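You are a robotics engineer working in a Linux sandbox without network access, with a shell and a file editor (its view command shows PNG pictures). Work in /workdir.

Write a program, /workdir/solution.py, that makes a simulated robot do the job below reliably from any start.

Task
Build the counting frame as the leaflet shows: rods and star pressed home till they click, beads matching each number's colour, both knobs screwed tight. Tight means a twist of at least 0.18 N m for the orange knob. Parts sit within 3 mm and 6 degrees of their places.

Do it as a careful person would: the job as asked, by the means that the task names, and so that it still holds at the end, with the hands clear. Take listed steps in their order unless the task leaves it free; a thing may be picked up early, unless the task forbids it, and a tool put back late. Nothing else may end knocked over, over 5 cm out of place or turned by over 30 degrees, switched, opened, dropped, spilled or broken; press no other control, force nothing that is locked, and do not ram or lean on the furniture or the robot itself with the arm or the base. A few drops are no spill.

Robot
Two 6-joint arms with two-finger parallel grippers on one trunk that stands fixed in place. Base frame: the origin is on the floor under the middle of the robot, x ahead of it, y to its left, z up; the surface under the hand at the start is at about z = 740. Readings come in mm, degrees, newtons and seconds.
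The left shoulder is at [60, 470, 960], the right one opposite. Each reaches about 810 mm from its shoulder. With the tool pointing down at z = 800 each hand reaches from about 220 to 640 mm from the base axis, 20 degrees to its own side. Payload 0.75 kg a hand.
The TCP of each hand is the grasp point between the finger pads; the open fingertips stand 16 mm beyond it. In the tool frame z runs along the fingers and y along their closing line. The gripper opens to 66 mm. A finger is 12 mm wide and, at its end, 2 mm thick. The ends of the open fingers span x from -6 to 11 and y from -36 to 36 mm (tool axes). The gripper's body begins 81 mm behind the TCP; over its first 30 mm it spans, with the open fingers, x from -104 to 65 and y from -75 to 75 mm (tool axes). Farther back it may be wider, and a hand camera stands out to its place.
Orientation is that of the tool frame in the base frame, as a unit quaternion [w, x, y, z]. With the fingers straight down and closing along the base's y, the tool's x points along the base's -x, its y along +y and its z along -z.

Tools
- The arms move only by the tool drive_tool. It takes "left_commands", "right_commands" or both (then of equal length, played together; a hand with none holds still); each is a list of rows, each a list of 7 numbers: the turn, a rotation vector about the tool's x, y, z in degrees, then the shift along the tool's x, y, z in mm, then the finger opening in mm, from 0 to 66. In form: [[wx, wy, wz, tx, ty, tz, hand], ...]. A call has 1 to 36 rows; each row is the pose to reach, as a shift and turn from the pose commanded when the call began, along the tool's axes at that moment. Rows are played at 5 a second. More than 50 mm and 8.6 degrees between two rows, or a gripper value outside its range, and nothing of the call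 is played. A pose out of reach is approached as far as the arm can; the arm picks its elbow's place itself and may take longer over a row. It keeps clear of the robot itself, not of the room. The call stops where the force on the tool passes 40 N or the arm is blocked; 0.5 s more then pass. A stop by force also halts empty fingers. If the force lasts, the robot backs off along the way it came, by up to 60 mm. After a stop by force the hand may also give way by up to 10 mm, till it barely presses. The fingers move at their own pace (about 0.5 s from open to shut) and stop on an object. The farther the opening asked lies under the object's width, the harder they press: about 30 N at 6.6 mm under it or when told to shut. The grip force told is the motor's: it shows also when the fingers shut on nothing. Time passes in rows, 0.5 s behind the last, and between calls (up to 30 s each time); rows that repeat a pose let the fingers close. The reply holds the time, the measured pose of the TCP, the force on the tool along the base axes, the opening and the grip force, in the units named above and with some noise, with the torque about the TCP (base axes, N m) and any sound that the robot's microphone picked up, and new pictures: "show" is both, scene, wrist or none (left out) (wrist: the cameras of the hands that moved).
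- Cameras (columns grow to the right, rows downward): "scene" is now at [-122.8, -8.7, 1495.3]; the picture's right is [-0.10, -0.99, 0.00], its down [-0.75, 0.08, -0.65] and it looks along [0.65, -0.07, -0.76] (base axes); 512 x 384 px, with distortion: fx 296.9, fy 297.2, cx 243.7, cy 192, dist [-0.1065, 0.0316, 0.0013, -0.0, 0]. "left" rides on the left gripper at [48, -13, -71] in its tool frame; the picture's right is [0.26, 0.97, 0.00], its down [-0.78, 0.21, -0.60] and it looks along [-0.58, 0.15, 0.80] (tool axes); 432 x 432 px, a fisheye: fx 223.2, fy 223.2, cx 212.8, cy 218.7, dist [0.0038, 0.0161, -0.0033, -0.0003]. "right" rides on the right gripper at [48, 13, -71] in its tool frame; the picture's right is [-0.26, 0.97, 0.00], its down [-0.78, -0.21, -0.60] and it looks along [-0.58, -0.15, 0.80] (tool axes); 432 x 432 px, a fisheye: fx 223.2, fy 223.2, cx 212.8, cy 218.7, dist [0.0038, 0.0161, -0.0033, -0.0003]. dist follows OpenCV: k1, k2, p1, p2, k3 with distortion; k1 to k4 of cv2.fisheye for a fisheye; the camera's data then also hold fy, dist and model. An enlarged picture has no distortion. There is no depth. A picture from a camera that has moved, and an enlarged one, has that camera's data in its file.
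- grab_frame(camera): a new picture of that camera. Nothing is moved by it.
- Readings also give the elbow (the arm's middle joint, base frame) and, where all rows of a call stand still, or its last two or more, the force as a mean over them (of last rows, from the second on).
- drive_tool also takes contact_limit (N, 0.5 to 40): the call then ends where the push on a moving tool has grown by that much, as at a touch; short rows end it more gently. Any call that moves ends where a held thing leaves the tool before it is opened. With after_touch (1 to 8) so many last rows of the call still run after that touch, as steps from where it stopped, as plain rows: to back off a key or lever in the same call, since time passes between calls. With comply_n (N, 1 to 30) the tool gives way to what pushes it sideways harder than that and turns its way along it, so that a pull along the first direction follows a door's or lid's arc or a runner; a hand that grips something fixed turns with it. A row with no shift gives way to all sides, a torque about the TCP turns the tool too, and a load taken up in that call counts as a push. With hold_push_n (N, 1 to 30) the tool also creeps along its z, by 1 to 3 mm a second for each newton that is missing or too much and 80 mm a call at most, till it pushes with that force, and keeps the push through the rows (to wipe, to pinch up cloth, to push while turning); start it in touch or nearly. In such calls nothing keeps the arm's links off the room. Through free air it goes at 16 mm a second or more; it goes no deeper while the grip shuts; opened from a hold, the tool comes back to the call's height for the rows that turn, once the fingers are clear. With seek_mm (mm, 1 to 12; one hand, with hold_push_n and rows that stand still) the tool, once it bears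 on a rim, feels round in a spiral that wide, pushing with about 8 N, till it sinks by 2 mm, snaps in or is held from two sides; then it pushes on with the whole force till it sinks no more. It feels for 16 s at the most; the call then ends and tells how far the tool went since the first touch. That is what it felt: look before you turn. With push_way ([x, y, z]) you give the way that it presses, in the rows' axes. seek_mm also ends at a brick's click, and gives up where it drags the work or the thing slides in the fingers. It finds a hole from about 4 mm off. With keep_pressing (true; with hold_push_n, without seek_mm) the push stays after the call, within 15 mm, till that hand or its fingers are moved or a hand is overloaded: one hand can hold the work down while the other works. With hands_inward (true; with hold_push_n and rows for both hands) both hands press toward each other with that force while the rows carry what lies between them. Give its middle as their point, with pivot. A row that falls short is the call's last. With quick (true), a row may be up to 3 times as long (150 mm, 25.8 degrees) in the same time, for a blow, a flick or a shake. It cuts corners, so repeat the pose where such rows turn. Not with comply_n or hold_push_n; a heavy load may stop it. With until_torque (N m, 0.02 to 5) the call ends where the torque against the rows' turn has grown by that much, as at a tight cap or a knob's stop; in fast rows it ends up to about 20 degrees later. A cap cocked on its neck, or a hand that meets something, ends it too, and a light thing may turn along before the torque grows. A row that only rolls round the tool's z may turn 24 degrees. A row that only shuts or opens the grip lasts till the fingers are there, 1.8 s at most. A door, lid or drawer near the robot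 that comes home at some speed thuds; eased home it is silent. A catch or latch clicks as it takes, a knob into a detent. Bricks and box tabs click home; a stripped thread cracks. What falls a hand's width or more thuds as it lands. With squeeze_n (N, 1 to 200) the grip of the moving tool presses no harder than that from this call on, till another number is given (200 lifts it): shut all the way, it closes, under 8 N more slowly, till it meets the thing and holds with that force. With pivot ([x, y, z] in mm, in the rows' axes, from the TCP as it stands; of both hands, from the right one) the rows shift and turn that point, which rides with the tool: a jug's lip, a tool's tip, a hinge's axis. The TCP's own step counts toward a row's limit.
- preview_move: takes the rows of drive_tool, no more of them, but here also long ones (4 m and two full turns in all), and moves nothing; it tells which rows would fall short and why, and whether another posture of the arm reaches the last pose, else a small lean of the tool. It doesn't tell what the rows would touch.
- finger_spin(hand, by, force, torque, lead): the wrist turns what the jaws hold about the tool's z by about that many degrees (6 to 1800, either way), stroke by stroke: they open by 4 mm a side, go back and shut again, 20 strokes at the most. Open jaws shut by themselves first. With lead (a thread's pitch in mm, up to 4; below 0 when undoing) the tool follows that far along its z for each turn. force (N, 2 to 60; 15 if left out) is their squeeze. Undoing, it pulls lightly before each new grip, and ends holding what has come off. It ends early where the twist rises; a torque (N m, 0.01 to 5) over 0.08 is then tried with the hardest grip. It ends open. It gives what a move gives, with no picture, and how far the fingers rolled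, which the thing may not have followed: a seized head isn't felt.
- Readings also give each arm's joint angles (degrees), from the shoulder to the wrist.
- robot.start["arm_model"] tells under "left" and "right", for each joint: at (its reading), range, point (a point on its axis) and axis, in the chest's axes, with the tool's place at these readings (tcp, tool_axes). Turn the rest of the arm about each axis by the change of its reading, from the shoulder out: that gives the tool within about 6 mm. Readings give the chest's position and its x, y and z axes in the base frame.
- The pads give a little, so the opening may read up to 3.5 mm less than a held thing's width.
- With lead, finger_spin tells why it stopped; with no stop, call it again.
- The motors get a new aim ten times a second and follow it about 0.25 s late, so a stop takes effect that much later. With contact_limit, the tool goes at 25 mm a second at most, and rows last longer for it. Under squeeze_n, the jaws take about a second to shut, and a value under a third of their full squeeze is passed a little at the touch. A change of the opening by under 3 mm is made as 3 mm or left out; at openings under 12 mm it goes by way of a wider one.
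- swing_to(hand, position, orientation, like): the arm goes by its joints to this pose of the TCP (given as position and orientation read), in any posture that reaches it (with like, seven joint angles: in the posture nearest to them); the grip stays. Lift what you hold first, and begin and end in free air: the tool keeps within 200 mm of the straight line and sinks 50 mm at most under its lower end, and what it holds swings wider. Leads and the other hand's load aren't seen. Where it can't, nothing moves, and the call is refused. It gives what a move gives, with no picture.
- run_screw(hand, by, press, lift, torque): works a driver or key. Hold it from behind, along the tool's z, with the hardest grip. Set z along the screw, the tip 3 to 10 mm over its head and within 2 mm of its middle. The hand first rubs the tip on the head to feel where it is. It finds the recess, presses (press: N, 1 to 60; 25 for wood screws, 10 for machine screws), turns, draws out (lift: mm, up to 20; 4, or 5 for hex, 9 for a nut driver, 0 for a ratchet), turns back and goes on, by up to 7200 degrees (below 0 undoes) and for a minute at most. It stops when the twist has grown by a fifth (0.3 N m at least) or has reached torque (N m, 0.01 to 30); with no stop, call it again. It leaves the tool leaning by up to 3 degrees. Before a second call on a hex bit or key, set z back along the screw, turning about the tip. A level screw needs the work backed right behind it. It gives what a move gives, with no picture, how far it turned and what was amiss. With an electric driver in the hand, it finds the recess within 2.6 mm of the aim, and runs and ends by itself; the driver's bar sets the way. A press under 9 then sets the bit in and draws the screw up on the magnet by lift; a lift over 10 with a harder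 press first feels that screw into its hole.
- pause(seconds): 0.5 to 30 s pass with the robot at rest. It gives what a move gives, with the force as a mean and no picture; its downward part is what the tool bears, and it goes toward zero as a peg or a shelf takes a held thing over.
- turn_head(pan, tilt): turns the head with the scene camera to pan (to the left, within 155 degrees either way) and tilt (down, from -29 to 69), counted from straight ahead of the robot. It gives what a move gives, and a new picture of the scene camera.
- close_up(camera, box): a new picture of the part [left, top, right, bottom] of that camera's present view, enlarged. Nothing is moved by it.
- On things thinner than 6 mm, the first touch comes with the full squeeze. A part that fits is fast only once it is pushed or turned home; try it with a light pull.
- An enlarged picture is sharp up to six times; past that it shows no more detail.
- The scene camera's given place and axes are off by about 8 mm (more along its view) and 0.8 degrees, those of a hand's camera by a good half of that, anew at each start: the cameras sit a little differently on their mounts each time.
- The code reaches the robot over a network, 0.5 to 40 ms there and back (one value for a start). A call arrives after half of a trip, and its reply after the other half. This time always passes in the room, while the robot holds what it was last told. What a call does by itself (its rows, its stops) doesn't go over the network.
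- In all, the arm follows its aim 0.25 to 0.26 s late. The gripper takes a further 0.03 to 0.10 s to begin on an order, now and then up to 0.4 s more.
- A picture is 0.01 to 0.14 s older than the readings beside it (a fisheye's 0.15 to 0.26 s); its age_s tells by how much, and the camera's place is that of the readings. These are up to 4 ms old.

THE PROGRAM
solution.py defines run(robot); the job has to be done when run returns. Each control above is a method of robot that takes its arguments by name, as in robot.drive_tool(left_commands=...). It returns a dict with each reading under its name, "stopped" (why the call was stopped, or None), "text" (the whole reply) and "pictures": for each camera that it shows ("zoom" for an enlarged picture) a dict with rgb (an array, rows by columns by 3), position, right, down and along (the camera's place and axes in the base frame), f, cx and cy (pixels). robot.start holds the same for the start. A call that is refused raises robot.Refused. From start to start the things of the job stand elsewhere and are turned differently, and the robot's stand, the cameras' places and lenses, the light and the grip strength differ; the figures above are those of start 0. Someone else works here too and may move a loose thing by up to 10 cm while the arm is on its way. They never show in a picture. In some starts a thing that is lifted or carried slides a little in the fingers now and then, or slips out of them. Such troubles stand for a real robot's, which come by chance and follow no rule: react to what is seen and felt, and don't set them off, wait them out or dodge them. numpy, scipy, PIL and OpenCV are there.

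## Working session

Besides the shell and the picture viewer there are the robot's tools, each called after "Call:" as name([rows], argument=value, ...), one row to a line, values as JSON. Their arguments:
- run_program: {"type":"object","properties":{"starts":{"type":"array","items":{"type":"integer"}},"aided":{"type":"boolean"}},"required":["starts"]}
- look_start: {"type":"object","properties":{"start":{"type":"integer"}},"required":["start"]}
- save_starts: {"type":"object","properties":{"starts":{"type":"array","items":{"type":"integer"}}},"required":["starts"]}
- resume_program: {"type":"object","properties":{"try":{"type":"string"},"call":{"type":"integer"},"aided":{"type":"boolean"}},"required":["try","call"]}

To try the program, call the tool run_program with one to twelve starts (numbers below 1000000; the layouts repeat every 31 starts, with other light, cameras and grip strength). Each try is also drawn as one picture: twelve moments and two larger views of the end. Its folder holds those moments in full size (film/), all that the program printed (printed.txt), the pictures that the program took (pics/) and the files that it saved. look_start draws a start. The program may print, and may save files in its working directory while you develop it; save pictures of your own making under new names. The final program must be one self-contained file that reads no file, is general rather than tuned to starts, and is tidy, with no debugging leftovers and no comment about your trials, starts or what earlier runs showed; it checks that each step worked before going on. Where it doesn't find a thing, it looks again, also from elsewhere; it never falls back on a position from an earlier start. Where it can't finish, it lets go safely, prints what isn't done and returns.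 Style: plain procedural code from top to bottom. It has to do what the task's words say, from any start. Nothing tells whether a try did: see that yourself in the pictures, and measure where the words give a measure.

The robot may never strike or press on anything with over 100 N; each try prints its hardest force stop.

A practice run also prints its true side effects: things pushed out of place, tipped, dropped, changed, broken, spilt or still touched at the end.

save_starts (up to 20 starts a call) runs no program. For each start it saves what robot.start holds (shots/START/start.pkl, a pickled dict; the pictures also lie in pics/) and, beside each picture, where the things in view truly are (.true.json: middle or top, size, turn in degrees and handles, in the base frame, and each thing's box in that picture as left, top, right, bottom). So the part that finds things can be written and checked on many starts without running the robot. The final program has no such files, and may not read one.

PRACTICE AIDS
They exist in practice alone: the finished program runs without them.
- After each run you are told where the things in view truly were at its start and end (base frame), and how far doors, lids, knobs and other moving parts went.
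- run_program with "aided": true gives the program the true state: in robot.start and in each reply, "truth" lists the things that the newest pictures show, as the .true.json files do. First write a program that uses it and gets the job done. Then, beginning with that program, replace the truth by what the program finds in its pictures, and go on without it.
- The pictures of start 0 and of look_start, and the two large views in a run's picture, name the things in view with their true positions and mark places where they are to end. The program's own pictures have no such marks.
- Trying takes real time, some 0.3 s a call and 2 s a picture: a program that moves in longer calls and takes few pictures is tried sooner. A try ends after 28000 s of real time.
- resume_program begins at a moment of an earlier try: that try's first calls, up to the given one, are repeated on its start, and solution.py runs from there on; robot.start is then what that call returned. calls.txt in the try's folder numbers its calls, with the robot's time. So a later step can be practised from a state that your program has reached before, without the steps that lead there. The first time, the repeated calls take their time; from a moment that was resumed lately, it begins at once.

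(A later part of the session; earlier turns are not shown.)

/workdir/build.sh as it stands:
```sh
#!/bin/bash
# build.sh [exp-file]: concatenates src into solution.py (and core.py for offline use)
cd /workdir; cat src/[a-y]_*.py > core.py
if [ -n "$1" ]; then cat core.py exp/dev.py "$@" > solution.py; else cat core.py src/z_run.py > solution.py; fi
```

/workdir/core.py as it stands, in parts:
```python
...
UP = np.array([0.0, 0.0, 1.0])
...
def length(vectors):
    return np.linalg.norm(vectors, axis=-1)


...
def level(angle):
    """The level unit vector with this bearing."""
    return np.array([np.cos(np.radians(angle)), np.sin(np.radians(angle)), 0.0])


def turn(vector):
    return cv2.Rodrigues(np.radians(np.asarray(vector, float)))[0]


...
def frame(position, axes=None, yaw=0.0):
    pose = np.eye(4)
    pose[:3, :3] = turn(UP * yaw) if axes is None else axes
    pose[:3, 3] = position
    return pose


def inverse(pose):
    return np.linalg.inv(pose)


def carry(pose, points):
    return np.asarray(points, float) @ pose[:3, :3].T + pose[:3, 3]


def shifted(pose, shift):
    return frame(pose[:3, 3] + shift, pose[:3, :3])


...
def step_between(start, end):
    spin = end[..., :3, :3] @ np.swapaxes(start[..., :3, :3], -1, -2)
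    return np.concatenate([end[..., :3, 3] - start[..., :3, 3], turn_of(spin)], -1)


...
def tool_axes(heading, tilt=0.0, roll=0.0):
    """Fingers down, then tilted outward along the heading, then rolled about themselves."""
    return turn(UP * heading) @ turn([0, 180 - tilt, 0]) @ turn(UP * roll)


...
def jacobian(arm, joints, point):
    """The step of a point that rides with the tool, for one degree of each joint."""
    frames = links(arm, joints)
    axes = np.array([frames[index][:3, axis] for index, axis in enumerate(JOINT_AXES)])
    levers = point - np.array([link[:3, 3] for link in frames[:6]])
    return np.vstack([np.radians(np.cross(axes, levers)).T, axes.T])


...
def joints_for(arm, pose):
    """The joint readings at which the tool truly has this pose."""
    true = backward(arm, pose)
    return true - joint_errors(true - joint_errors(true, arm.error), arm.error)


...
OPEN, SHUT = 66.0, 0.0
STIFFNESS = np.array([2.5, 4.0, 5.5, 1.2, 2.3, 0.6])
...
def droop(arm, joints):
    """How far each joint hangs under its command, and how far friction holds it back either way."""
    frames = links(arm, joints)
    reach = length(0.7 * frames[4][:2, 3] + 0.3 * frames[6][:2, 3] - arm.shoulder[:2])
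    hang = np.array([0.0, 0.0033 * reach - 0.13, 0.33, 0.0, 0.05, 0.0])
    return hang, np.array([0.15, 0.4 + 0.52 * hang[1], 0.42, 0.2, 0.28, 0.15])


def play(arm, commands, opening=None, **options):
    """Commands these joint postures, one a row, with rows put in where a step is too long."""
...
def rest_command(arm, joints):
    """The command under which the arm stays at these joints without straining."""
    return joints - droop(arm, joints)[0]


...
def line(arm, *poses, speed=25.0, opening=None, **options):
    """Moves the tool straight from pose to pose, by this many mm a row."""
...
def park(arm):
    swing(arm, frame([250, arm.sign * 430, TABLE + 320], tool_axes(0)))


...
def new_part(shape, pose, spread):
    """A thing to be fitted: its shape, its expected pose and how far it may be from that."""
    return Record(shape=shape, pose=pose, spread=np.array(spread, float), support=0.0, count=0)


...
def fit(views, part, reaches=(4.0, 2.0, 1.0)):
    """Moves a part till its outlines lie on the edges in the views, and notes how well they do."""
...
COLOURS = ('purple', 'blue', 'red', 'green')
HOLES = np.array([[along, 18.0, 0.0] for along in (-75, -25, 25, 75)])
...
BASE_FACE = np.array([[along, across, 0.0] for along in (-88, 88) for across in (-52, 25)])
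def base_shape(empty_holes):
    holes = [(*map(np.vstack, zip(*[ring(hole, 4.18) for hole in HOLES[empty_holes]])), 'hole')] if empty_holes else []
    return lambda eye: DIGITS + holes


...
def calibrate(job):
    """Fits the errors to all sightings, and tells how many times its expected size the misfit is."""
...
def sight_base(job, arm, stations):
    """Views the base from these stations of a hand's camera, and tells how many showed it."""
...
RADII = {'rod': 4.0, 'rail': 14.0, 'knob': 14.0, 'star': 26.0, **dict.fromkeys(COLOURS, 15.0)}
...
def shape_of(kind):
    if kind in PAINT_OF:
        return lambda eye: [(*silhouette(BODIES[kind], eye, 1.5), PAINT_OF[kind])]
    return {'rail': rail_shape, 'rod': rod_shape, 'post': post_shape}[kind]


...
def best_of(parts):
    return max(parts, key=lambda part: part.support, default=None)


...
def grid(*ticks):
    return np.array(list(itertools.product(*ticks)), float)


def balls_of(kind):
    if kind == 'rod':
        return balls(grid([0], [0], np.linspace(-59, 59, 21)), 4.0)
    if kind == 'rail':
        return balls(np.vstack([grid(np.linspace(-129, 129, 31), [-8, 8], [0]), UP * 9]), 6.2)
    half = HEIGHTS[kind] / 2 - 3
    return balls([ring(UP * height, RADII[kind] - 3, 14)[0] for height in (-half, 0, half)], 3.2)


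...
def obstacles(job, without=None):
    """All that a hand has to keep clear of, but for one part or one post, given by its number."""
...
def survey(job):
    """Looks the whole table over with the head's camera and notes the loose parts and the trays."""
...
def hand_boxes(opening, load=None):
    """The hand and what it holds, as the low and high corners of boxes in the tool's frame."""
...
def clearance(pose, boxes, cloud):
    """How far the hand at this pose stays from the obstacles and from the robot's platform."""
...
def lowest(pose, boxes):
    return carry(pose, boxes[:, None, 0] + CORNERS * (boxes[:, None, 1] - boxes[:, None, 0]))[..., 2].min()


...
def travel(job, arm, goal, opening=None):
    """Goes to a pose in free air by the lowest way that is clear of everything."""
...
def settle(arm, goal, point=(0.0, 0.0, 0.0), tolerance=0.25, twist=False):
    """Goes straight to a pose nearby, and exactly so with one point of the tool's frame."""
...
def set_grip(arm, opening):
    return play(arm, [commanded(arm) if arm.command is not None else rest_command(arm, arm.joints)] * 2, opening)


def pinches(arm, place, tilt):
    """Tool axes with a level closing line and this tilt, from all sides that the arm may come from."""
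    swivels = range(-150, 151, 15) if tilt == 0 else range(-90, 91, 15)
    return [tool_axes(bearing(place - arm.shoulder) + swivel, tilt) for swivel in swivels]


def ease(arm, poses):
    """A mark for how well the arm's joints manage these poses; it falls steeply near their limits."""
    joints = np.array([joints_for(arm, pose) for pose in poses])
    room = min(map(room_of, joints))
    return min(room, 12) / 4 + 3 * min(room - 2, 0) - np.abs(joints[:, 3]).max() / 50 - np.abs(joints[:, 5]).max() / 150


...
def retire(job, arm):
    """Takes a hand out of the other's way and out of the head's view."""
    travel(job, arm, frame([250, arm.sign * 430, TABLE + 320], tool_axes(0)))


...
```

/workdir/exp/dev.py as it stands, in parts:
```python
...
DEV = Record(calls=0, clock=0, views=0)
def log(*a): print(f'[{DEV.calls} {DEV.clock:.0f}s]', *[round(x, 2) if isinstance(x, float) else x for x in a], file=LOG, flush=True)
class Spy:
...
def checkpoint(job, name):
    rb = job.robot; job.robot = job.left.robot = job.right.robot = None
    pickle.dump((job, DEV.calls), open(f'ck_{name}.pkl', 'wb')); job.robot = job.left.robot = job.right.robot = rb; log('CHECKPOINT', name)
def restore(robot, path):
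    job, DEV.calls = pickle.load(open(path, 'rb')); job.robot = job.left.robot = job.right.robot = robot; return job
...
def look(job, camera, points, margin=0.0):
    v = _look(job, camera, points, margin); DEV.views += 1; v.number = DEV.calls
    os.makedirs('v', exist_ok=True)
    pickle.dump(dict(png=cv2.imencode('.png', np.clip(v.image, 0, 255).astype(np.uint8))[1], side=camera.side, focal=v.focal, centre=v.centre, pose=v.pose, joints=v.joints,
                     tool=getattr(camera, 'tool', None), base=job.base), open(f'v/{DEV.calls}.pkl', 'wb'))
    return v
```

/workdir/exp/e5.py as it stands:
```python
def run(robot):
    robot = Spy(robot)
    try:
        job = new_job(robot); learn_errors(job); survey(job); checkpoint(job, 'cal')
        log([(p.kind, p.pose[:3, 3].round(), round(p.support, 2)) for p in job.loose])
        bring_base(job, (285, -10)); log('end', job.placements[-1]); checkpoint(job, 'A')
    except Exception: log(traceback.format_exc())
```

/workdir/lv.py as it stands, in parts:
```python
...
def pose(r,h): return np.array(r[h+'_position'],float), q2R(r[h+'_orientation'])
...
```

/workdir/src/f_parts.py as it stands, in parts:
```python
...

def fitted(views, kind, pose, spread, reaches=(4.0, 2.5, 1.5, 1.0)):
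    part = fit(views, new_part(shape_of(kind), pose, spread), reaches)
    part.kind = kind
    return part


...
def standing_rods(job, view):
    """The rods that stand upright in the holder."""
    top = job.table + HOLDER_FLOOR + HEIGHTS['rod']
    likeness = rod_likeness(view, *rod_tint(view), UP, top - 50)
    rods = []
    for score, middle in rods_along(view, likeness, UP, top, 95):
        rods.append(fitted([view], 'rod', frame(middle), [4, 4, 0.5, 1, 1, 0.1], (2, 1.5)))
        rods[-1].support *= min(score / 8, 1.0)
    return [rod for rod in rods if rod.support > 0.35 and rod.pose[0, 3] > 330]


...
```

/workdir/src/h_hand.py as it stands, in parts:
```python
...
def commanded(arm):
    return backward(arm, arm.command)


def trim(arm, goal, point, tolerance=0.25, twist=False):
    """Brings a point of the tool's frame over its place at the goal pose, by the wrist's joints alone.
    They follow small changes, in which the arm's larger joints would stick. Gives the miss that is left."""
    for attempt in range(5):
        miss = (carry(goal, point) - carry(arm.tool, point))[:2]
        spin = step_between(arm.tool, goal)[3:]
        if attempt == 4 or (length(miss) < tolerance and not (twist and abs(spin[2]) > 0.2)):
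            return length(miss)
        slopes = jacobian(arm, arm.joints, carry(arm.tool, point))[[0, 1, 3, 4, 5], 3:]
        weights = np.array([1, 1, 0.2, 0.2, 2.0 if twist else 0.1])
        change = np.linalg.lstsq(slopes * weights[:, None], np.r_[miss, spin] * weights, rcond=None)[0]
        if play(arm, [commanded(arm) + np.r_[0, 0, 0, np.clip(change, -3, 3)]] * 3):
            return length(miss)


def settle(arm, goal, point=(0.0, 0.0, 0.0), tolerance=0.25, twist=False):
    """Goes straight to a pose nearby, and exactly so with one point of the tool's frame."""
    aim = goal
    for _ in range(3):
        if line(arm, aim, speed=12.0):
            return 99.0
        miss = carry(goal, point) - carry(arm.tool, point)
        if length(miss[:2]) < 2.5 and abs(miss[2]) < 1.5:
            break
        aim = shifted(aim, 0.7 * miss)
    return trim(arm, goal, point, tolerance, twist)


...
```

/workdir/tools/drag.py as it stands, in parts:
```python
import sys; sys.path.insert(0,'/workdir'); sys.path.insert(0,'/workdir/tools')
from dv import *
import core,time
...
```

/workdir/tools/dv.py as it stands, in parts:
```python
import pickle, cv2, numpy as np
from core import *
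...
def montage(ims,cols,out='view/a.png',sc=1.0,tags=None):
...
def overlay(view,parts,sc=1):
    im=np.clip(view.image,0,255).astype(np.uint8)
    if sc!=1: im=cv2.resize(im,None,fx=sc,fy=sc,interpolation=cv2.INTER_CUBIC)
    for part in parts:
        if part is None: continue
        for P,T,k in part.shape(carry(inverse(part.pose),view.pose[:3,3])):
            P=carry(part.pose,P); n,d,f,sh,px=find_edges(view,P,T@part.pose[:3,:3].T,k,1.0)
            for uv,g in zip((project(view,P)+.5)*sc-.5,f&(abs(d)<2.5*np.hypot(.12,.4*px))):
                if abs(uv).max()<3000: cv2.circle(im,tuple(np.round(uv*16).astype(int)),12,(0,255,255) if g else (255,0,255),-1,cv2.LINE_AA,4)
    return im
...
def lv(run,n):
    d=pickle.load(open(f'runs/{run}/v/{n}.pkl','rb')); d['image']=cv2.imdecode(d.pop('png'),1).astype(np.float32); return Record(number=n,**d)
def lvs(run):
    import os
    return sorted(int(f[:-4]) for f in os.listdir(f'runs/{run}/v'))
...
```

```bash
cd /workdir; python3 - <<'E'
s=open('exp/dev.py').read()
s=s.replace("    rb = job.robot;","    for p in job.loose + job.built + [a.load for a in (job.left, job.right) if a.load]: p.shape = None\n    rb = job.robot;")
s+='''_fitted = fitted
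def fitted(views, kind, pose, spread, *a):
    p = _fitted(views, kind, pose, spread, *a)
    if len(views) == 1 and hasattr(views[0], 'number') and (views[0].camera.side != 'scene' or p.support > .6):
        with open('fits.pkl', 'ab') as f: pickle.dump((views[0].number, kind, pose, p.pose, p.support), f)
    return p
'''
open('exp/dev.py','w').write(s)
s=open('tools/dv.py').read()
s+='''def fits(run):
    out=[]
    try:
        with open(f'runs/{run}/fits.pkl','rb') as f:
            while True: out.append(pickle.load(f))
    except (EOFError,FileNotFoundError): pass
    return out
def show(run,ns,cols=4,sc=.8):
    F=fits(run); ims=[]
    for n in ns:
        v=lv(run,n); ims.append(overlay(v,[new_part(shape_of(k),P,[1]*6) for m,k,_,P,s in F if m==n]))
    montage(ims,cols,sc=sc,tags=ns)
if __name__=='__main__':
    import sys; run=sys.argv[1]; a=sys.argv[2:]
    ns=[int(x) for x in a] if a and a[0].isdigit() else [n for n in lvs(run) if lv(run,n).side!='scene' and n>50][-int(a[0][1:]) if a else -12:]
    show(run,ns,min(4,len(ns)),.8 if len(ns)>3 else 1.0); print(ns)
'''
s=s.replace("import pickle, cv2","import sys; sys.path.insert(0,'/workdir')\nimport pickle, cv2").replace("    for part in parts:\n        if part is None: continue\n        for P,T,k in part.shape(carry(inverse(part.pose),view.pose[:3,3])):\n","    for part in parts:\n        if part is None: continue\n        for P,T,k in part.shape(carry(inverse(part.pose),view.pose[:3,3])):\n            if not len(P): continue\n")
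open('tools/dv.py','w').write(s)
E
./build.sh exp/e5.py
```

```text
(no output)
```

Call:
run_program(starts=[0])

```text
start 0: the program ran to its end; ended at 165 s after 108 calls; force stops 0; side effects: none; picture: runs/019_start0/film.png
truly, at the start (base frame, mm): counting frame base middle [506.0, 61.0, 813.0], turned -25.0 degrees; purple bead middle [570.0, 311.0, 754.0], turned -87.0 degrees; blue bead middle [434.0, 369.0, 754.0], turned -87.0 degrees; blue bead middle [634.0, 348.0, 754.0], turned -87.0 degrees; red bead middle [502.0, 340.0, 754.0], turned -87.0 degrees; red bead middle [638.0, 282.0, 754.0], turned -87.0 degrees; red bead middle [498.0, 406.0, 754.0], turned -87.0 degrees; green bead middle [438.0, 304.0, 754.0], turned -87.0 degrees; green bead middle [630.0, 414.0, 754.0], turned -87.0 degrees; green bead middle [506.0, 275.0, 754.0], turned -87.0 degrees; green bead middle [566.0, 377.0, 754.0], turned -87.0 degrees; top rail middle [524.0, -163.0, 761.0], turned -17.0 degrees; bead rod middle [476.0, -383.0, 812.0], turned -90.0 degrees; bead rod middle [526.0, -383.0, 812.0], turned -90.0 degrees; bead rod middle [576.0, -383.0, 812.0], turned -90.0 degrees; bead rod middle [626.0, -384.0, 812.0], turned -90.0 degrees
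truly, at the end (base frame, mm): counting frame base middle [284.0, 4.0, 813.0], turned -90.0 degrees; purple bead middle [570.0, 311.0, 754.0], turned -87.0 degrees; blue bead middle [434.0, 369.0, 754.0], turned -87.0 degrees; blue bead middle [634.0, 348.0, 754.0], turned -87.0 degrees; red bead middle [502.0, 340.0, 754.0], turned -87.0 degrees; red bead middle [638.0, 282.0, 754.0], turned -87.0 degrees; red bead middle [498.0, 406.0, 754.0], turned -87.0 degrees; green bead middle [438.0, 304.0, 754.0], turned -87.0 degrees; green bead middle [630.0, 414.0, 754.0], turned -87.0 degrees; green bead middle [506.0, 275.0, 754.0], turned -87.0 degrees; green bead middle [566.0, 377.0, 754.0], turned -87.0 degrees; top rail middle [524.0, -163.0, 761.0], turned -17.0 degrees; bead rod middle [476.0, -383.0, 812.0], turned -90.0 degrees; bead rod middle [526.0, -383.0, 812.0], turned -90.0 degrees; bead rod middle [576.0, -383.0, 812.0], turned -90.0 degrees; bead rod middle [626.0, -384.0, 812.0], turned -90.0 degrees
```

```bash
cd /workdir; tail -50 runs/019_start0/log.txt | cut -c1-700
```

```text
[48 48s] CHECKPOINT cal
[48 48s] [('rod', array([ 618., -384.,  812.]), np.float64(0.85)), ('rod', array([ 518., -383.,  812.]), np.float64(0.84)), ('rod', array([ 568., -384.,  812.]), np.float64(0.75)), ('rod', array([ 475., -387.,  812.]), np.float64(0.74)), ('rail', array([ 520., -166.,  756.]), np.float64(1.0)), ('knob', array([ 514., -332.,  755.]), np.float64(0.98)), ('knob', array([ 457., -309.,  755.]), np.float64(0.98)), ('star', array([ 619., -313.,  749.]), np.float64(0.97)), ('purple', array([571., 310., 752.]), np.float64(0.87)), ('blue', array([635., 347., 752.]), np.float64(0.98)), ('blue', array([435., 369., 752.]), np.float64(0.97)), ('red', array([637.,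 280., 753.]), np.float64(0.94)), ('red', ar
[48 48s] state [502.94  59.29 -25.55] pull [  0. 150. 130.] expect [392.39 127.41 -23.82]
[50 56s] post left support 0.89 shift [ 0.21 -0.52 -0.13] joints [-45.24  26.59  76.17   1.45  76.85  70.9 ]
[53 61s] grip 17.5
[54 65s] pulled [ 0.25  1.83 -2.74  0.13 -0.07 -0.29] 17.5 [ 2.8 -2.9  0.6]
[61 74s] state [396.4  134.02 -21.7 ] pull [  1. 240. 130.] expect [365.69  81.7  -54.36]
[63 80s] post left support 0.96 shift [-1.44 -1.44  0.12] joints [-40.05  38.7   57.02   5.51  69.93 -21.2 ]
[65 84s] grip 17.5
[66 88s] pulled [-0.57  3.9  -2.51  0.72  0.32 -0.07] 17.5 [-5.6  6.6 -2.1]
[72 97s] state [356.04  77.65 -48.68] pull [  1. 225.  80.] expect [332.75  48.63 -68.86]
[74 102s] post left support 0.97 shift [-1.16 -0.66 -0.19] joints [-50.4   34.34  68.47   1.17  47.32  -3.72]
[77 108s] grip 17.5
[78 110s] pulled [-0.24  3.3  -2.51  0.38 -0.09 -0.38] 17.5 [ 2.1 -1.2  0.5]
[84 119s] state [325.15  49.97 -65.01] pull [  1. 210.  80.] expect [295.45  27.02 -85.14]
[86 125s] post left support 0.9 shift [-1.9  -0.15 -0.16] joints [-57.66  35.64  65.93   1.27  48.31  -4.01]
[89 130s] grip 17.5
[90 133s] pulled [ 0.02  3.06 -2.82  0.83  0.13 -0.03] 17.5 [ 2.2 -1.7 -1. ]
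[96 142s] state [290.45  28.96 -82.71] pull [  1. 240.  45.] expect [284.    -6.63 -90.34]
[98 148s] post left support 0.84 shift [-1.47 -0.53 -0.24] joints [-64.91  35.71  66.09   1.06  48.17  -3.72]
[101 153s] grip 17.5
[102 155s] pulled [-0.23  4.42 -2.68  0.92  0.08 -0.07] 17.2 [-0.4  2.2 -0.8]
[108 164s] end [281.39   3.19 -90.33]
[108 164s] CHECKPOINT A
```

```bash
cd /workdir; cat > src/j_pick.py <<'E'


# ---------------------------------------------------------------- picking up

# The height on the part at which it is pinched, how far along the fingers that lies, and its width there.
PINCH = {'rod': (48.0, 3.0, 8.0), 'rail': (1.5, 10.0, 28.0), 'knob': (2.0, 9.0, 28.0), 'star': (1.5, 11.0, 44.0),
         **dict.fromkeys(COLOURS, (2.5, 10.0, 30.0))}
SPIN_STEP = {'rail': 180, 'star': 72}
FLIP = frame(np.zeros(3), turn([0, 180, 0]))


def hold_of(kind, spin, tilt, along=0.0):
    """The tool's pose in the frame of a part that it pinches."""
    height, depth, _ = PINCH[kind]
    axes = tool_axes(spin, tilt)
    point = UP * height + [along, 0, 0]
    if kind == 'star':
        point += 4.0 * level(round(spin / 72 - 0.25) * 72 + 0.0) * 0
    return frame(point - depth * axes[:, 2], axes)


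def holds_of(part, tilt):
    """All the ways to pinch a part with this tilt of the tool against its axis."""
    if part.kind == 'rail':
        return [hold_of('rail', spin, tilt, along) for spin in (0, 180) for along in (0, -50, 50)]
    if part.kind == 'star':
        return [shifted(hold_of('star', point + side, tilt), 4.0 * level(point)) for point in range(0, 360, 72) for side in (90, -90)]
    return [hold_of(part.kind, spin, tilt) for spin in range(0, 360, 15)]


def mark_pose(job, arm, pose, boxes, cloud, rise, to_beat):
    """A mark for a working pose, by the room in the joints and round the hand."""
    mark = ease(arm, [pose, shifted(pose, UP * rise)])
    if mark > to_beat:
        room = min(clearance(pose, boxes, cloud), clearance(shifted(pose, UP * 15), boxes, cloud), lowest(pose, boxes) - job.table + 1)
        mark += 0.25 * min(room - 8, 0) + 2.5 * min(room - 2, 0)
    return mark


def best_pose(job, arm, poses, opening, cloud, rise):
    """The best of these working poses, with its mark."""
    best, boxes = (-np.inf, None), hand_boxes(opening)
    for pose in poses:
        best = max(best, (mark_pose(job, arm, pose, boxes, cloud, rise, best[0]), pose), key=lambda pair: pair[0])
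    return best


def spun(target, kind):
    """The poses of a part that are as good as the target, given its symmetry."""
    return [target @ frame(np.zeros(3), yaw=spin) for spin in range(0, 360, SPIN_STEP.get(kind, 15))]


def plan_pick(job, arm, part, target, tilts):
    """The pose for taking a part such that it can be brought to the target too: mark, pose and opening."""
    cloud, plans, width = obstacles(job, part), [], PINCH[part.kind][2]
    for tilt in tilts:
        holds = holds_of(part, tilt)
        groups = [[hold] for hold in holds] if part.kind in SPIN_STEP else [holds]
        for group, gap in itertools.product(groups, (18.0, 9.0)):
            mark, pose = best_pose(job, arm, [part.pose @ hold for hold in group], width + gap, cloud, 45)
            mark -= tilt / 25 + (18 - gap) / 6 + length(group[0][:2, 3]) / 20 * (part.kind == 'rail')
            if mark + 3 > max([plan[0] for plan in plans], default=-np.inf):
                later = best_pose(job, arm, [goal @ group[0] for goal in spun(target, part.kind)], width + 8, cloud, 35)[0]
                plans.append((mark + later, pose, width + gap))
    return max(plans, key=lambda plan: plan[0])


def upright(part):
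    return part.pose[2, 2] > 0.75


def look_at_part(job, arm, part):
    """The part as the hand's camera finds it at or near its noted place, or None."""
    kind = part.kind
    points = carry(part.pose, [[0, 0, 63], [0, 0, -10]] if kind == 'rod' else [[-80, 0, 0], [80, 0, 0]] if kind == 'rail' else [[0, 0, 0]])
    view = look(job, arm, points, RADII[kind] + 14)
    spread = [6, 6, 3, 8, 8, 3] if kind == 'rail' else [6, 6, 2.5, 2, 2, 8 if kind == 'star' else 0.1]
    guesses = [part.pose] + ([shifted(part.pose, 6 * level(angle)) for angle in range(0, 360, 60)] if kind in ('rod', 'rail') else [])
    seen = best_of(fitted([view], kind, guess, spread, (7, 4, 2.5, 1.5, 1, 1)) for guess in guesses)
    log('look', kind, 'support', seen.support, seen.count, 'step', step_between(part.pose, seen.pose))
    return seen if seen.support > 0.45 and seen.count > 25 else None


def look_at_load(job, arm):
    """Measures how the part sits in the hand. Tells whether it is there."""
    load, kind = arm.load, arm.load.kind
    points = [[0, 0, 55], [0, 0, -63]] if kind == 'rod' else [[-125, 0, 0], [75, 0, 0], [-75, 0, 0], [125, 0, 0]] if kind == 'rail' else [[0, 0, 0]]
    view = look(job, arm, carry(arm.tool @ load.grip, points), RADII[kind] + 8)
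    view.pose = inverse(arm.tool) @ view.pose
    seen = fitted([view], kind, load.grip, [4, 1.5, 4, 1, 3, 3 if kind in SPIN_STEP else 1], (5, 3, 2, 1.5, 1, 1))
    log('load', kind, 'support', seen.support, seen.count, 'step', step_between(load.grip, seen.pose), 'sd', np.sqrt(np.diag(np.linalg.inv(seen.certainty + 1e-3 * np.eye(6)))))
    if seen.count > 20:
        load.grip = seen.pose
    return seen.count > 20


def holding(arm):
    return PINCH[arm.load.kind][2] - 5 < arm.width < PINCH[arm.load.kind][2] + 5


def pick(job, arm, part, target, tilts):
    """Takes a part and lifts it. Tells whether the hand has it."""
    mark, pose, opening = plan_pick(job, arm, part, target, tilts)
    log('plan', part.kind, mark, opening, joints_for(arm, pose), 'tilt', np.degrees(np.arccos(-pose[2, 2])))
    travel(job, arm, shifted(pose, UP * 45), opening)
    seen = look_at_part(job, arm, part)
    if seen is None:
        return False
    if part.kind not in SPIN_STEP:
        seen.pose = frame(seen.pose[:3, 3], part.pose[:3, :3])
    pose, part.pose = seen.pose @ inverse(part.pose) @ pose, seen.pose
    point = UP * PINCH[part.kind][1]
    settle(arm, shifted(pose, UP * 24), point, 1.0)
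    miss = settle(arm, pose, point, 0.6)
    log('at part', miss, step_between(pose, arm.tool))
    set_grip(arm, SHUT)
    arm.load = Record(kind=part.kind, grip=inverse(arm.tool) @ part.pose)
    log('grip', arm.width, step_between(pose, arm.tool))
    if not holding(arm):
        arm.load = None
        set_grip(arm, opening)
        line(arm, shifted(pose, UP * 45))
        return False
    job.loose.remove(part)
    line(arm, shifted(arm.tool, UP * 42), speed=10.0)
    return holding(arm)
E
python3 - <<'E'
s=open('/workdir/src/j_pick.py').read()
s=s.replace("""    point = UP * height + [along, 0, 0]
    if kind == 'star':
        point += 4.0 * level(round(spin / 72 - 0.25) * 72 + 0.0) * 0
    return frame(point - depth * axes[:, 2], axes)""","""    return frame([along, 0, height] - depth * axes[:, 2], axes)""")
s=s.replace("job.loose.remove(part)","job.loose = [other for other in job.loose if other is not part]")
open('/workdir/src/j_pick.py','w').write(s)
s=open('/workdir/exp/dev.py').read()
s=s.replace("pickle.dump((views[0].number, kind, pose, p.pose, p.support), f)","pickle.dump((views[0].number, kind, pose, views[0].pose0 @ inverse(views[0].pose) @ p.pose, p.support), f)").replace("v.number = DEV.calls","v.number = DEV.calls; v.pose0 = v.pose")
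open('/workdir/exp/dev.py','w').write(s)
s=open('/workdir/tools/dv.py').read()
s=s.replace("ims.append(overlay(v,[new_part(shape_of(k),P,[1]*6) for m,k,_,P,s in F if m==n]))","G=sorted([f for f in F if f[0]==n],key=lambda f:-f[4]); G=list({g[1]:g for g in G[::-1]}.values()) if v.side!='scene' else G; ims.append(overlay(v,[new_part(shape_of(k),P,[1]*6) for m,k,_,P,s in G]))")
open('/workdir/tools/dv.py','w').write(s)
E
cat > exp/e6.py <<'E'
def run(robot):
    robot = Spy(robot); job = restore(robot, '/workdir/runs/019_start0/ck_A.pkl')
    try:
        for arm in (job.left, job.right):
            log(sight_base(job, arm, ((300, 0, 15, 0), (300, 30, 20, 50), (300, -30, 20, -40)))); park(arm)
        log('cal', calibrate(job), job.placements[-1], job.table); survey(job); checkpoint(job, 'A2')
        arm = job.right; rod = min((p for p in job.loose if p.kind == 'rod'), key=lambda p: p.pose[0, 3])
        touch = job.base @ frame(HOLES[0] + UP * 63)
        log('picked', pick(job, arm, rod, touch, (0, 10, 20, 30, 40)))
        look_at_load(job, arm)
        mark, pose = best_pose(job, arm, [g @ inverse(arm.load.grip) for g in spun(touch, 'rod')], 16, obstacles(job), 35); log(mark, joints_for(arm, pose))
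        travel(job, arm, shifted(pose, UP * 30))
        look_at_load(job, arm)
        view = look(job, arm, carry(job.base, BASE_FACE), 5)
        b = fit([view], new_part(base_shape(job.empty_holes), job.base, [3, 3, 3, .5, .5, 1.5]), (4, 2, 1, 1)); log('base', b.support, b.count, step_between(job.base, b.pose))
        checkpoint(job, 'hover')
    except Exception: log(traceback.format_exc())
E
./build.sh exp/e6.py
```

```text
(no output)
```

Call:
resume_program(try="019_start0", call=108)

```text
start 0: the program ran to its end; ended at 201 s after 36 calls; force stops 0; side effects: count rod is still touched; picture: runs/020_start0/film.png
truly, at the start (base frame, mm): counting frame base middle [506.0, 61.0, 813.0], turned -25.0 degrees; purple bead middle [570.0, 311.0, 754.0], turned -87.0 degrees; blue bead middle [434.0, 369.0, 754.0], turned -87.0 degrees; blue bead middle [634.0, 348.0, 754.0], turned -87.0 degrees; red bead middle [502.0, 340.0, 754.0], turned -87.0 degrees; red bead middle [638.0, 282.0, 754.0], turned -87.0 degrees; red bead middle [498.0, 406.0, 754.0], turned -87.0 degrees; green bead middle [438.0, 304.0, 754.0], turned -87.0 degrees; green bead middle [630.0, 414.0, 754.0], turned -87.0 degrees; green bead middle [506.0, 275.0, 754.0], turned -87.0 degrees; green bead middle [566.0, 377.0, 754.0], turned -87.0 degrees; top rail middle [524.0, -163.0, 761.0], turned -17.0 degrees; bead rod middle [476.0, -383.0, 812.0], turned -90.0 degrees; bead rod middle [526.0, -383.0, 812.0], turned -90.0 degrees; bead rod middle [576.0, -383.0, 812.0], turned -90.0 degrees; bead rod middle [626.0, -384.0, 812.0], turned -90.0 degrees
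truly, at the end (base frame, mm): counting frame base middle [284.0, 4.0, 813.0], turned -90.0 degrees; purple bead middle [570.0, 311.0, 754.0], turned -87.0 degrees; blue bead middle [434.0, 369.0, 754.0], turned -87.0 degrees; blue bead middle [634.0, 348.0, 754.0], turned -87.0 degrees; red bead middle [502.0, 340.0, 754.0], turned -87.0 degrees; red bead middle [638.0, 282.0, 754.0], turned -87.0 degrees; red bead middle [498.0, 406.0, 754.0], turned -87.0 degrees; green bead middle [438.0, 304.0, 754.0], turned -87.0 degrees; green bead middle [630.0, 414.0, 754.0], turned -87.0 degrees; green bead middle [506.0, 275.0, 754.0], turned -87.0 degrees; green bead middle [566.0, 377.0, 754.0], turned -87.0 degrees; top rail middle [524.0, -163.0, 761.0], turned -17.0 degrees; bead rod middle [304.0, 79.0, 867.0], turned -30.0 degrees; bead rod middle [526.0, -383.0, 812.0], turned -90.0 degrees; bead rod middle [576.0, -383.0, 812.0], turned -90.0 degrees; bead rod middle [626.0, -384.0, 812.0], turned -90.0 degrees
```

```bash
cd /workdir; R=$(ls runs | tail -1); cut -c1-400 runs/$R/log.txt; python3 tools/dv.py $R -4
```

```text
[117 172s] 3
[127 181s] 3
[128 183s] cal 0.69 [279.73   1.81 -90.51] 740.01
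[133 183s] CHECKPOINT A2
[133 183s] plan rod 5.45 26.0 [ 11.41  15.33 109.5    1.92  43.08  -3.85] tilt 9.96
[135 189s] look rod support 0.87 72 step [ 0.52 -2.12  1.99 -0.61 -2.37 -0.  ]
[138 193s] at part 0.56 [ 0.56  0.06  1.31  0.06 -0.08  0.22]
[139 194s] grip 6.8 [ 0.56 -0.86  1.4  -0.16 -0.22  0.19]
[140 196s] picked True
[141 196s] load rod support 0.79 81 step [ 0.53 -0.52  1.61 -0.11 -1.02  0.02] sd [ 0.86  0.24  1.84  4.01  0.66 24.54]
[141 196s] 2.93 [66.65 49.17 45.43  1.18 74.18 -7.5 ]
[143 201s] load rod support 0.83 85 step [-1.17 -0.37  2.38 -0.08  0.79  0.02] sd [ 0.73  0.18  1.51  3.94  0.56 22.32]
[144 201s] base 1.0 164 [ 0.02  1.61 -0.81  0.28 -0.08  0.07]
[144 201s] CHECKPOINT hover
[135, 141, 143, 144]
```

View /workdir/view/a.png

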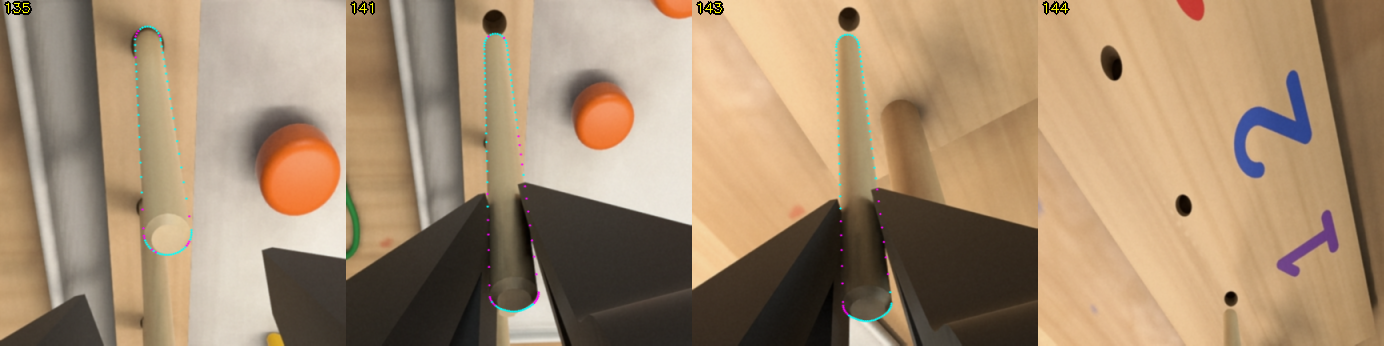

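```bash
cd /workdir; python3 - <<'E'
s=open('src/f_parts.py').read()
s=s.replace('''def fitted(views, kind, pose, spread, reaches=(4.0, 2.5, 1.5, 1.0)):
    part = fit(views, new_part(shape_of(kind), pose, spread), reaches)
    part.kind = kind
    return part
''','''def fitted(views, kind, pose, spread, reaches=(4.0, 2.5, 1.5, 1.0), pivot=0.0, heights=(-np.inf, np.inf)):
    """A part fitted to views. Its spread holds for the point at the pivot's height, and only what lies between the heights shows."""
    def shape(eye):
        outlines = shape_of(kind)(eye + UP * pivot)
        showing = [(points[:, 2] > heights[0]) & (points[:, 2] < heights[1]) for points, _, _ in outlines]
        return [(points[kept] - UP * pivot, tangents[kept], edge) for (points, tangents, edge), kept in zip(outlines, showing)]

    part = fit(views, new_part(shape, pose @ frame(UP * pivot), spread), reaches)
    part.kind, part.pose = kind, part.pose @ frame(-UP * pivot)
    return part
''')
s=s.replace("[4, 4, 0.5, 1, 1, 0.1], (2, 1.5)))","[4, 4, 0.5, 1, 1, 0.1], (2, 1.5), 60.0, (-35, 70)))")
open('src/f_parts.py','w').write(s)
s=open('src/j_pick.py').read()
s=s.replace("""    seen = best_of(fitted([view], kind, guess, spread, (7, 4, 2.5, 1.5, 1, 1)) for guess in guesses)""","""    window = (60.0, (-30, 70)) if kind == 'rod' and upright(part) else ()
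    seen = best_of(fitted([view], kind, guess, spread, (7, 4, 2.5, 1.5, 1, 1), *window) for guess in guesses)""")
s=s.replace("""    seen = fitted([view], kind, load.grip, [4, 1.5, 4, 1, 3, 3 if kind in SPIN_STEP else 1], (5, 3, 2, 1.5, 1, 1))""","""    if kind == 'rod':
        seen = fitted([view], kind, load.grip, [1, 1, 1.5, 1, 3, 1], (4, 2.5, 1.5, 1, 1), PINCH[kind][0], (-70, 28))
    else:
        seen = fitted([view], kind, load.grip, [4, 1.5, 4, 1, 3, 3 if kind in SPIN_STEP else 1], (5, 3, 2, 1.5, 1, 1))""")
s=s.replace("[[0, 0, 55], [0, 0, -63]]","[[0, 0, 30], [0, 0, -63]]")
s=s.replace("""    arm.load = Record(kind=part.kind, grip=inverse(arm.tool) @ part.pose)
""","""    grip = inverse(arm.tool) @ part.pose
    arm.load = Record(kind=part.kind, grip=shifted(grip, [0, (inverse(pose) @ part.pose - grip)[1, 3], 0]))
""")
open('src/j_pick.py','w').write(s)
s=open('exp/dev.py').read()
s=s.replace("def fitted(views, kind, pose, spread, *a):\n    p = _fitted(views, kind, pose, spread, *a)","def fitted(views, kind, pose, spread, *a, **k):\n    p = _fitted(views, kind, pose, spread, *a, **k)")
open('exp/dev.py','w').write(s)
s=open('src/h_hand.py').read()
a=s.index('def trim'); b=s.index('def settle')
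new='''def nudge(arm, goal, point, drop=0.0, twist=False):
    """Moves a point of the tool's frame over its place at the goal pose, by the wrist's joints, and lowers it
    by the shoulder. The wrist follows small changes, in which the arm's larger joints would stick."""
    miss = np.r_[carry(goal, point) - carry(arm.tool, point), step_between(arm.tool, goal)[3:]]
    miss[2] = -drop
    joints = [1, 3, 4, 5] if drop else [3, 4, 5]
    weights = np.array([1, 1, bool(drop), 0.2, 0.2, 2.0 if twist else 0.1])
    slopes = jacobian(arm, arm.joints, carry(arm.tool, point))[:, joints]
    command = commanded(arm)
    command[joints] += np.clip(np.linalg.lstsq(slopes * weights[:, None], miss * weights, rcond=None)[0], -3, 3)
    return play(arm, [command] * 3)


def trim(arm, goal, point, tolerance=0.25, twist=False):
    """Brings a point of the tool's frame exactly over its place at the goal pose. Gives the miss that is left."""
    for attempt in range(5):
        miss = length((carry(goal, point) - carry(arm.tool, point))[:2])
        skewed = twist and abs(step_between(arm.tool, goal)[5]) > 0.2
        log('   trim', carry(goal, point) - carry(arm.tool, point), step_between(arm.tool, goal)[3:])
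        if attempt == 4 or (miss < tolerance and not skewed) or nudge(arm, goal, point, 0.0, twist):
            return miss


def strain(arm):
    """By how many degrees the shoulder is led down beyond what its friction holds."""
    hang, friction = droop(arm, arm.joints)
    return (commanded(arm) + hang - friction - arm.joints)[1]


def sink(arm, goal, point, depth, twist=False):
    """Lowers a point of the tool's frame gently to this depth under its place at the goal pose, or till
    it rests on something. Gives the depth reached."""
    for _ in range(30):
        reached = (carry(goal, point) - carry(arm.tool, point))[2]
        log('   sink', carry(goal, point) - carry(arm.tool, point), step_between(arm.tool, goal)[3:], strain(arm), arm.force)
        if reached > depth or strain(arm) > 0.9:
            break
        if strain(arm) < -0.5:
            play(arm, [commanded(arm) - np.eye(6)[1] * (strain(arm) + 0.35)] * 2)
        elif nudge(arm, goal, point, 1.5, twist):
            break
    return (carry(goal, point) - carry(arm.tool, point))[2]


def press(arm, pose, point, force, rows=8):
    """Presses down with a point of the tool's frame, harder row by row, while the tool heads for the pose."""
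    joints = joints_for(arm, pose)
    lead = np.degrees(jacobian(arm, joints, carry(pose, point))[2]) * -force / 1000 / STIFFNESS
    start, end = commanded(arm), rest_command(arm, joints) + lead
    return play(arm, [*np.linspace(start, end, rows + 1)[1:], end, end])


'''
s=s[:a]+new+s[b:]
open('src/h_hand.py','w').write(s)
E
cat > exp/e7.py <<'E'
def run(robot):
    robot = Spy(robot); job = restore(robot, '/workdir/runs/020_start0/ck_A2.pkl')
    try:
      for hole in (0, 3):
        arm = job.right; rod = min((p for p in job.loose if p.kind == 'rod'), key=lambda p: p.pose[0, 3] * (1 if hole == 0 else -1))
        touch = job.base @ frame(HOLES[hole] + UP * 63)
        log('picked', pick(job, arm, rod, touch, (0, 10, 20, 30, 40)))
        look_at_load(job, arm)
        mark, pose = best_pose(job, arm, [g @ inverse(arm.load.grip) for g in spun(touch, 'rod')], 16, obstacles(job), 35); log(mark, joints_for(arm, pose))
        spin = inverse(touch) @ pose @ arm.load.grip
        travel(job, arm, shifted(pose, UP * 25))
        look_at_load(job, arm)
        view = look(job, arm, carry(job.base, HOLES[hole] + grid([-55, 55], [-60, 10], [0])), 5)
        b = fit([view], new_part(base_shape(job.empty_holes), job.base, [3, 3, 3, .5, .5, 1.5]), (4, 2, 1, 1)); log('base', b.support, b.count, step_between(job.base, b.pose))
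        pose = b.pose @ frame(HOLES[hole] + UP * 63) @ spin @ inverse(arm.load.grip); tip = carry(arm.load.grip, [0, 0, -63])
        log('settle', settle(arm, shifted(pose, UP * 3), tip))
        log('sank', sink(arm, pose, tip, 4)); look(job, arm, carry(pose, tip), 12)
        for f, d in ((5, 6), (10, 8), (15, 8), (20, 8), (25, 5), (30, 5)):
            now = (carry(pose, tip) - carry(arm.tool, tip))[2]
            r = press(arm, shifted(pose, -UP * (now + d)), tip, f, 4); log('press', f, r, carry(pose, tip) - carry(arm.tool, tip), step_between(arm.tool, pose)[3:], arm.force, arm.width)
            if r or 'click' in arm.reply['text']: break
        play(arm, [rest_command(arm, arm.joints)] * 2); log('rest', carry(pose, tip) - carry(arm.tool, tip), arm.force)
        set_grip(arm, 26); arm.load = None; line(arm, shifted(arm.tool, UP * 45)); look(job, arm, carry(job.base, HOLES[hole] + [[0, 0, 0], [0, 0, 110]]), 12)
        job.built.append(Record(kind='rod', pose=frame(HOLES[hole] + UP * 43))); job.empty_holes.remove(hole)
      retire(job, arm)
    except Exception: log(traceback.format_exc())
E
./build.sh exp/e7.py
```

```text
(no output)
```

Call:
resume_program(try="020_start0", call=133)

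```text
start 0: the program ran to its end; ended at 289 s after 82 calls; force stops 0; side effects: none; picture: runs/021_start0/film.png
truly, at the start (base frame, mm): counting frame base middle [506.0, 61.0, 813.0], turned -25.0 degrees; purple bead middle [570.0, 311.0, 754.0], turned -87.0 degrees; blue bead middle [434.0, 369.0, 754.0], turned -87.0 degrees; blue bead middle [634.0, 348.0, 754.0], turned -87.0 degrees; red bead middle [502.0, 340.0, 754.0], turned -87.0 degrees; red bead middle [638.0, 282.0, 754.0], turned -87.0 degrees; red bead middle [498.0, 406.0, 754.0], turned -87.0 degrees; green bead middle [438.0, 304.0, 754.0], turned -87.0 degrees; green bead middle [630.0, 414.0, 754.0], turned -87.0 degrees; green bead middle [506.0, 275.0, 754.0], turned -87.0 degrees; green bead middle [566.0, 377.0, 754.0], turned -87.0 degrees; top rail middle [524.0, -163.0, 761.0], turned -17.0 degrees; bead rod middle [476.0, -383.0, 812.0], turned -90.0 degrees; bead rod middle [526.0, -383.0, 812.0], turned -90.0 degrees; bead rod middle [576.0, -383.0, 812.0], turned -90.0 degrees; bead rod middle [626.0, -384.0, 812.0], turned -90.0 degrees
truly, at the end (base frame, mm): counting frame base middle [284.0, 4.0, 813.0], turned -90.0 degrees; purple bead middle [570.0, 311.0, 754.0], turned -87.0 degrees; blue bead middle [434.0, 369.0, 754.0], turned -87.0 degrees; blue bead middle [634.0, 348.0, 754.0], turned -87.0 degrees; red bead middle [502.0, 340.0, 754.0], turned -87.0 degrees; red bead middle [638.0, 282.0, 754.0], turned -87.0 degrees; red bead middle [498.0, 406.0, 754.0], turned -87.0 degrees; green bead middle [438.0, 304.0, 754.0], turned -87.0 degrees; green bead middle [630.0, 414.0, 754.0], turned -87.0 degrees; green bead middle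 [506.0, 275.0, 754.0], turned -87.0 degrees; green bead middle [566.0, 377.0, 754.0], turned -87.0 degrees; top rail middle [524.0, -162.0, 761.0], turned -16.0 degrees; bead rod middle [302.0, 79.0, 815.0], turned -43.0 degrees; bead rod middle [525.0, -381.0, 812.0], turned -91.0 degrees; bead rod middle [575.0, -381.0, 812.0], turned -91.0 degrees; bead rod middle [302.0, -71.0, 815.0], turned -45.0 degrees
```

```bash
cd /workdir; R=$(ls runs | tail -1); cut -c1-300 runs/$R/log.txt; python3 tools/dv.py $R -12
```

```text
[133 0s] plan rod 5.45 26.0 [ 11.41  15.33 109.5    1.92  43.08  -3.85] tilt 9.96
[135 187s] look rod support 0.87 52 step [-1.05  4.81 -0.33  4.86  0.28 -0.  ]
[137 190s]    trim [-0.43  0.7   0.41] [-0.14  0.07  0.01]
[139 192s]    trim [-1.94 -0.17 -1.31] [-0.04  0.33 -0.33]
[140 193s]    trim [ 0.63  0.95 -0.81] [ 0.14 -0.48  0.26]
[141 194s]    trim [ 0.21  0.75 -0.88] [ 0.11 -0.24  0.25]
[142 196s]    trim [-0.09  0.1  -0.96] [-0.12 -0.15 -0.11]
[142 196s] at part 0.14 [ 0.1  -0.11  0.96  0.12  0.15  0.11]
[143 197s] grip 6.8 [ 0.49 -1.1   0.85 -0.02  0.01  0.68]
[144 199s] picked True
[145 199s] load rod support 0.93 52 step [ 0.21 -0.1  -0.25  0.32  0.14 -0.07] sd [ 3.08  0.51  5.6   4.56  1.88 25.2 ]
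[145 199s] 2.93 [67.29 47.77 48.63 -0.77 71.39  8.07]
[147 203s] load rod support 0.98 55 step [-0.2   0.11  0.61 -0.12  0.11  0.05] sd [ 3.05  0.5   5.81  4.67  1.87 25.49]
[148 203s] base 1.0 144 [ 0.11  0.92 -0.72  0.02 -0.11  0.13]
[150 206s]    trim [ 1.68 -0.6  -0.72] [-0.02  0.08  0.1 ]
[151 207s]    trim [ 1.19 -1.31 -0.9 ] [-0.17  0.12  0.1 ]
[152 208s]    trim [-0.05 -0.59 -0.91] [-0.02  0.34  0.02]
[153 209s]    trim [ 0.07 -0.38 -0.92] [0.04 0.24 0.02]
[154 210s]    trim [-2.25  0.19 -0.92] [0.06 0.63 0.31]
[154 210s] settle 2.26
[154 210s]    sink [-2.25  0.19 -3.92] [0.06 0.63 0.31] -1.02 [ 0.2  3.1 -0.3]
[155 211s]    sink [-1.32  1.82 -1.75] [0.32 0.39 0.3 ] -0.41 [ 0.3  1.1 -0.1]
[156 212s]    sink [-2.05  1.11 -0.94] [0.21 0.59 0.32] -0.28 [0.2 3.6 0.7]
[157 214s]    sink [ 0.47 -0.68 -0.61] [-0.06  0.19 -0.15] -0.17 [0.  2.9 1.5]
[158 215s]    sink [ 0.3  -0.49 -0.41] [-0.07  0.18  0.11] -0.0 [-1.7 -3.7 -0.6]
[159 216s]    sink [ 0.51 -0.38 -0.12] [-0.02  0.07  0.1 ] 0.04 [ 0.2 -0.5  1.3]
[160 217s]    sink [ 0.2  -0.39  0.29] [-0.07  0.17  0.1 ] 0.29 [0.7 1.2 2.7]
[161 218s]    sink [-0.21  0.22  0.58] [0.03 0.23 0.12] 0.43 [-1.6 -1.5  0.8]
[162 219s]    sink [-0.02  0.64  2.76] [0.18 0.19 0.12] 0.38 [-2.  -4.  -0.4]
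[163 220s]    sink [0.4  1.08 4.82] [0.4  0.04 0.17] 0.21 [-3.  -7.2  0. ]
[163 220s] sank 4.82
[165 222s] press 5 None [ 0.9   2.52 15.72] [0.4  0.05 0.01] [-1.1  0.2  2.6] 6.8
[166 224s] press 10 None [-1.04 -2.5  16.24] [-0.69  0.36 -0.07] [ 3.1  5.6 14. ] 6.8
[167 225s] press 15 None [-0.74 -0.98 16.53] [-0.54  0.32 -0.07] [-1.  -2.2 14.2] 6.8
[168 227s]   * drive_tool heard: snap
[168 227s] press 20 None [ 0.36  0.05 19.51] [-0.33  0.17 -0.07] [ 0.3  1.7 17.7] 6.8
[169 229s] press 25 None [ 1.7   3.16 26.21] [ 0.31 -0.27 -0.03] [-1.1 -0.6 16.5] 6.8
[170 231s] press 30 None [ 3.58  6.49 39.29] [ 0.99 -0.54 -0.12] [ 1.4  4.8 17.7] 6.8
[171 232s] rest [ 3.19  6.46 39.63] [ 5.2 10.6  2.6]
[174 234s] plan rod 5.94 26.0 [ 8.5  50.49 47.05  0.87 80.64 -5.73] tilt 0.82
[176 239s] look rod support 0.98 53 step [-0.59  0.29 -0.61 -0.71 -0.3  -0.  ]
[179 243s]    trim [0.43 0.86 2.51] [ 0.08  0.15 -0.03]
[180 244s]    trim [ 0.62  0.65 -0.22] [-0.02  0.03 -0.04]
[181 246s]    trim [-0.81  0.36 -3.29] [-0.05  0.26 -0.03]
[182 247s]    trim [-0.19  0.35 -0.4 ] [-0.15  0.13 -0.04]
[182 247s] at part 0.4 [ 0.19 -0.35  0.4   0.15 -0.13  0.04]
[183 248s] grip 6.8 [ 0.09 -0.26  0.5   0.15 -0.13  0.04]
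[184 250s] picked True
[185 250s] load rod support 0.93 43 step [ 0.05 -0.04 -0.14 -0.03 -0.11  0.01] sd [ 2.35  0.62  6.92  0.46  1.7  25.17]
[185 250s] 2.99 [59.66 25.93 86.99  0.19 64.82  0.84]
[187 254s] load rod support 0.96 44 step [-0.09  0.04  0.13 -0.02  0.02 -0.01] sd [ 2.26  0.58  6.88  0.44  1.67 25.31]
[188 254s] base 0.99 205 [-0.5   0.26 -0.14  0.03 -0.21 -0.01]
[190 256s]    trim [-0.65 -0.28  0.32] [-0.15  0.16  0.16]
[191 258s]    trim [-0.55 -0.28  0.22] [-0.15  0.16  0.16]
[192 259s]    trim [ 0.5  -1.1   0.23] [-0.3  -0.06 -0.2 ]
[193 260s]    trim [-0.66  0.22  0.41] [-0.05  0.21 -0.09]
[194 261s]    trim [-0.35  0.42  0.4 ] [ 0.01  0.11 -0.25]
[194 261s] settle 0.54
[194 261s]    sink [-0.35  0.42 -2.6 ] [ 0.01  0.11 -0.25] -0.9 [0.3 0.9 0.6]
[195 262s]    sink [-0.04  0.82 -2.2 ] [ 0.01  0.11 -0.25] -0.29 [0.5 1.1 0. ]
[196 263s]    sink [ 0.15  0.84 -2.01] [0.06 0.02 0.26] -0.2 [0.7 0.5 2.3]
[197 264s]    sink [-0.35 -0.19 -1.98] [-0.15  0.16  0.01] 0.04 [ 0.8 -0.3  1.2]
[198 265s]    sink [ 0.35 -0.27 -0.69] [-0.09  0.06  0.01] 0.08 [-1.7 -3.6  0.2]
[199 266s]    sink [ 0.35 -0.27 -0.49] [-0.09  0.06  0.01] 0.25 [-2.1 -2.8  0.2]
[200 267s]    sink [ 0.19 -0.77  0.8 ] [-0.14 -0.1   0.  ] 0.21 [-0.4 -1.   1.4]
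[201 269s]    sink [-0.24 -1.58  1.12] [-0.25  0.1   0.  ] 0.4 [-0.6  0.2  1.5]
[202 270s]    sink [ 0.27 -0.55  3.19] [-0.04 -0.04  0.  ] 0.38 [-0.8 -0.3  1.7]
[203 271s]    sink [-0.2   0.68  4.26] [0.27 0.13 0.17] 0.46 [-0.7 -1.3  1.2]
[203 271s] sank 4.26
[205 272s] press 5 None [-0.47  0.57  7.69] [0.05 0.27 0.01] [0.4 2.2 1.3] 6.8
[206 274s] press 10 None [ 0.89  1.29 14.97] [0.01 0.12 0.  ] [1.  0.3 1.5] 6.8
[207 276s]   * drive_tool heard: snap
[207 276s] press 15 None [ 0.12  0.58 18.59] [-0.15  0.16  0.  ] [ 1.   1.4 14.6] 6.8
[208 278s] press 20 None [-1.25 -1.76 20.05] [-0.68  0.39 -0.  ] [-1.  -1.  18.2] 6.8
[209 279s] press 25 None [-0.13 -0.43 22.71] [-0.41  0.14 -0.  ] [ 1.2  1.1 18.2] 6.8
[210 281s] press 30 None [ 0.85  1.74 29.84] [ 0.05  0.01 -0.  ] [ 2.2  3.8 18.8] 6.8
[211 282s] rest [ 0.56  1.74 29.44] [ 1.7  2.3 -2.2]
[135, 145, 147, 148, 164, 174, 176, 185, 187, 188, 204, 214]
```

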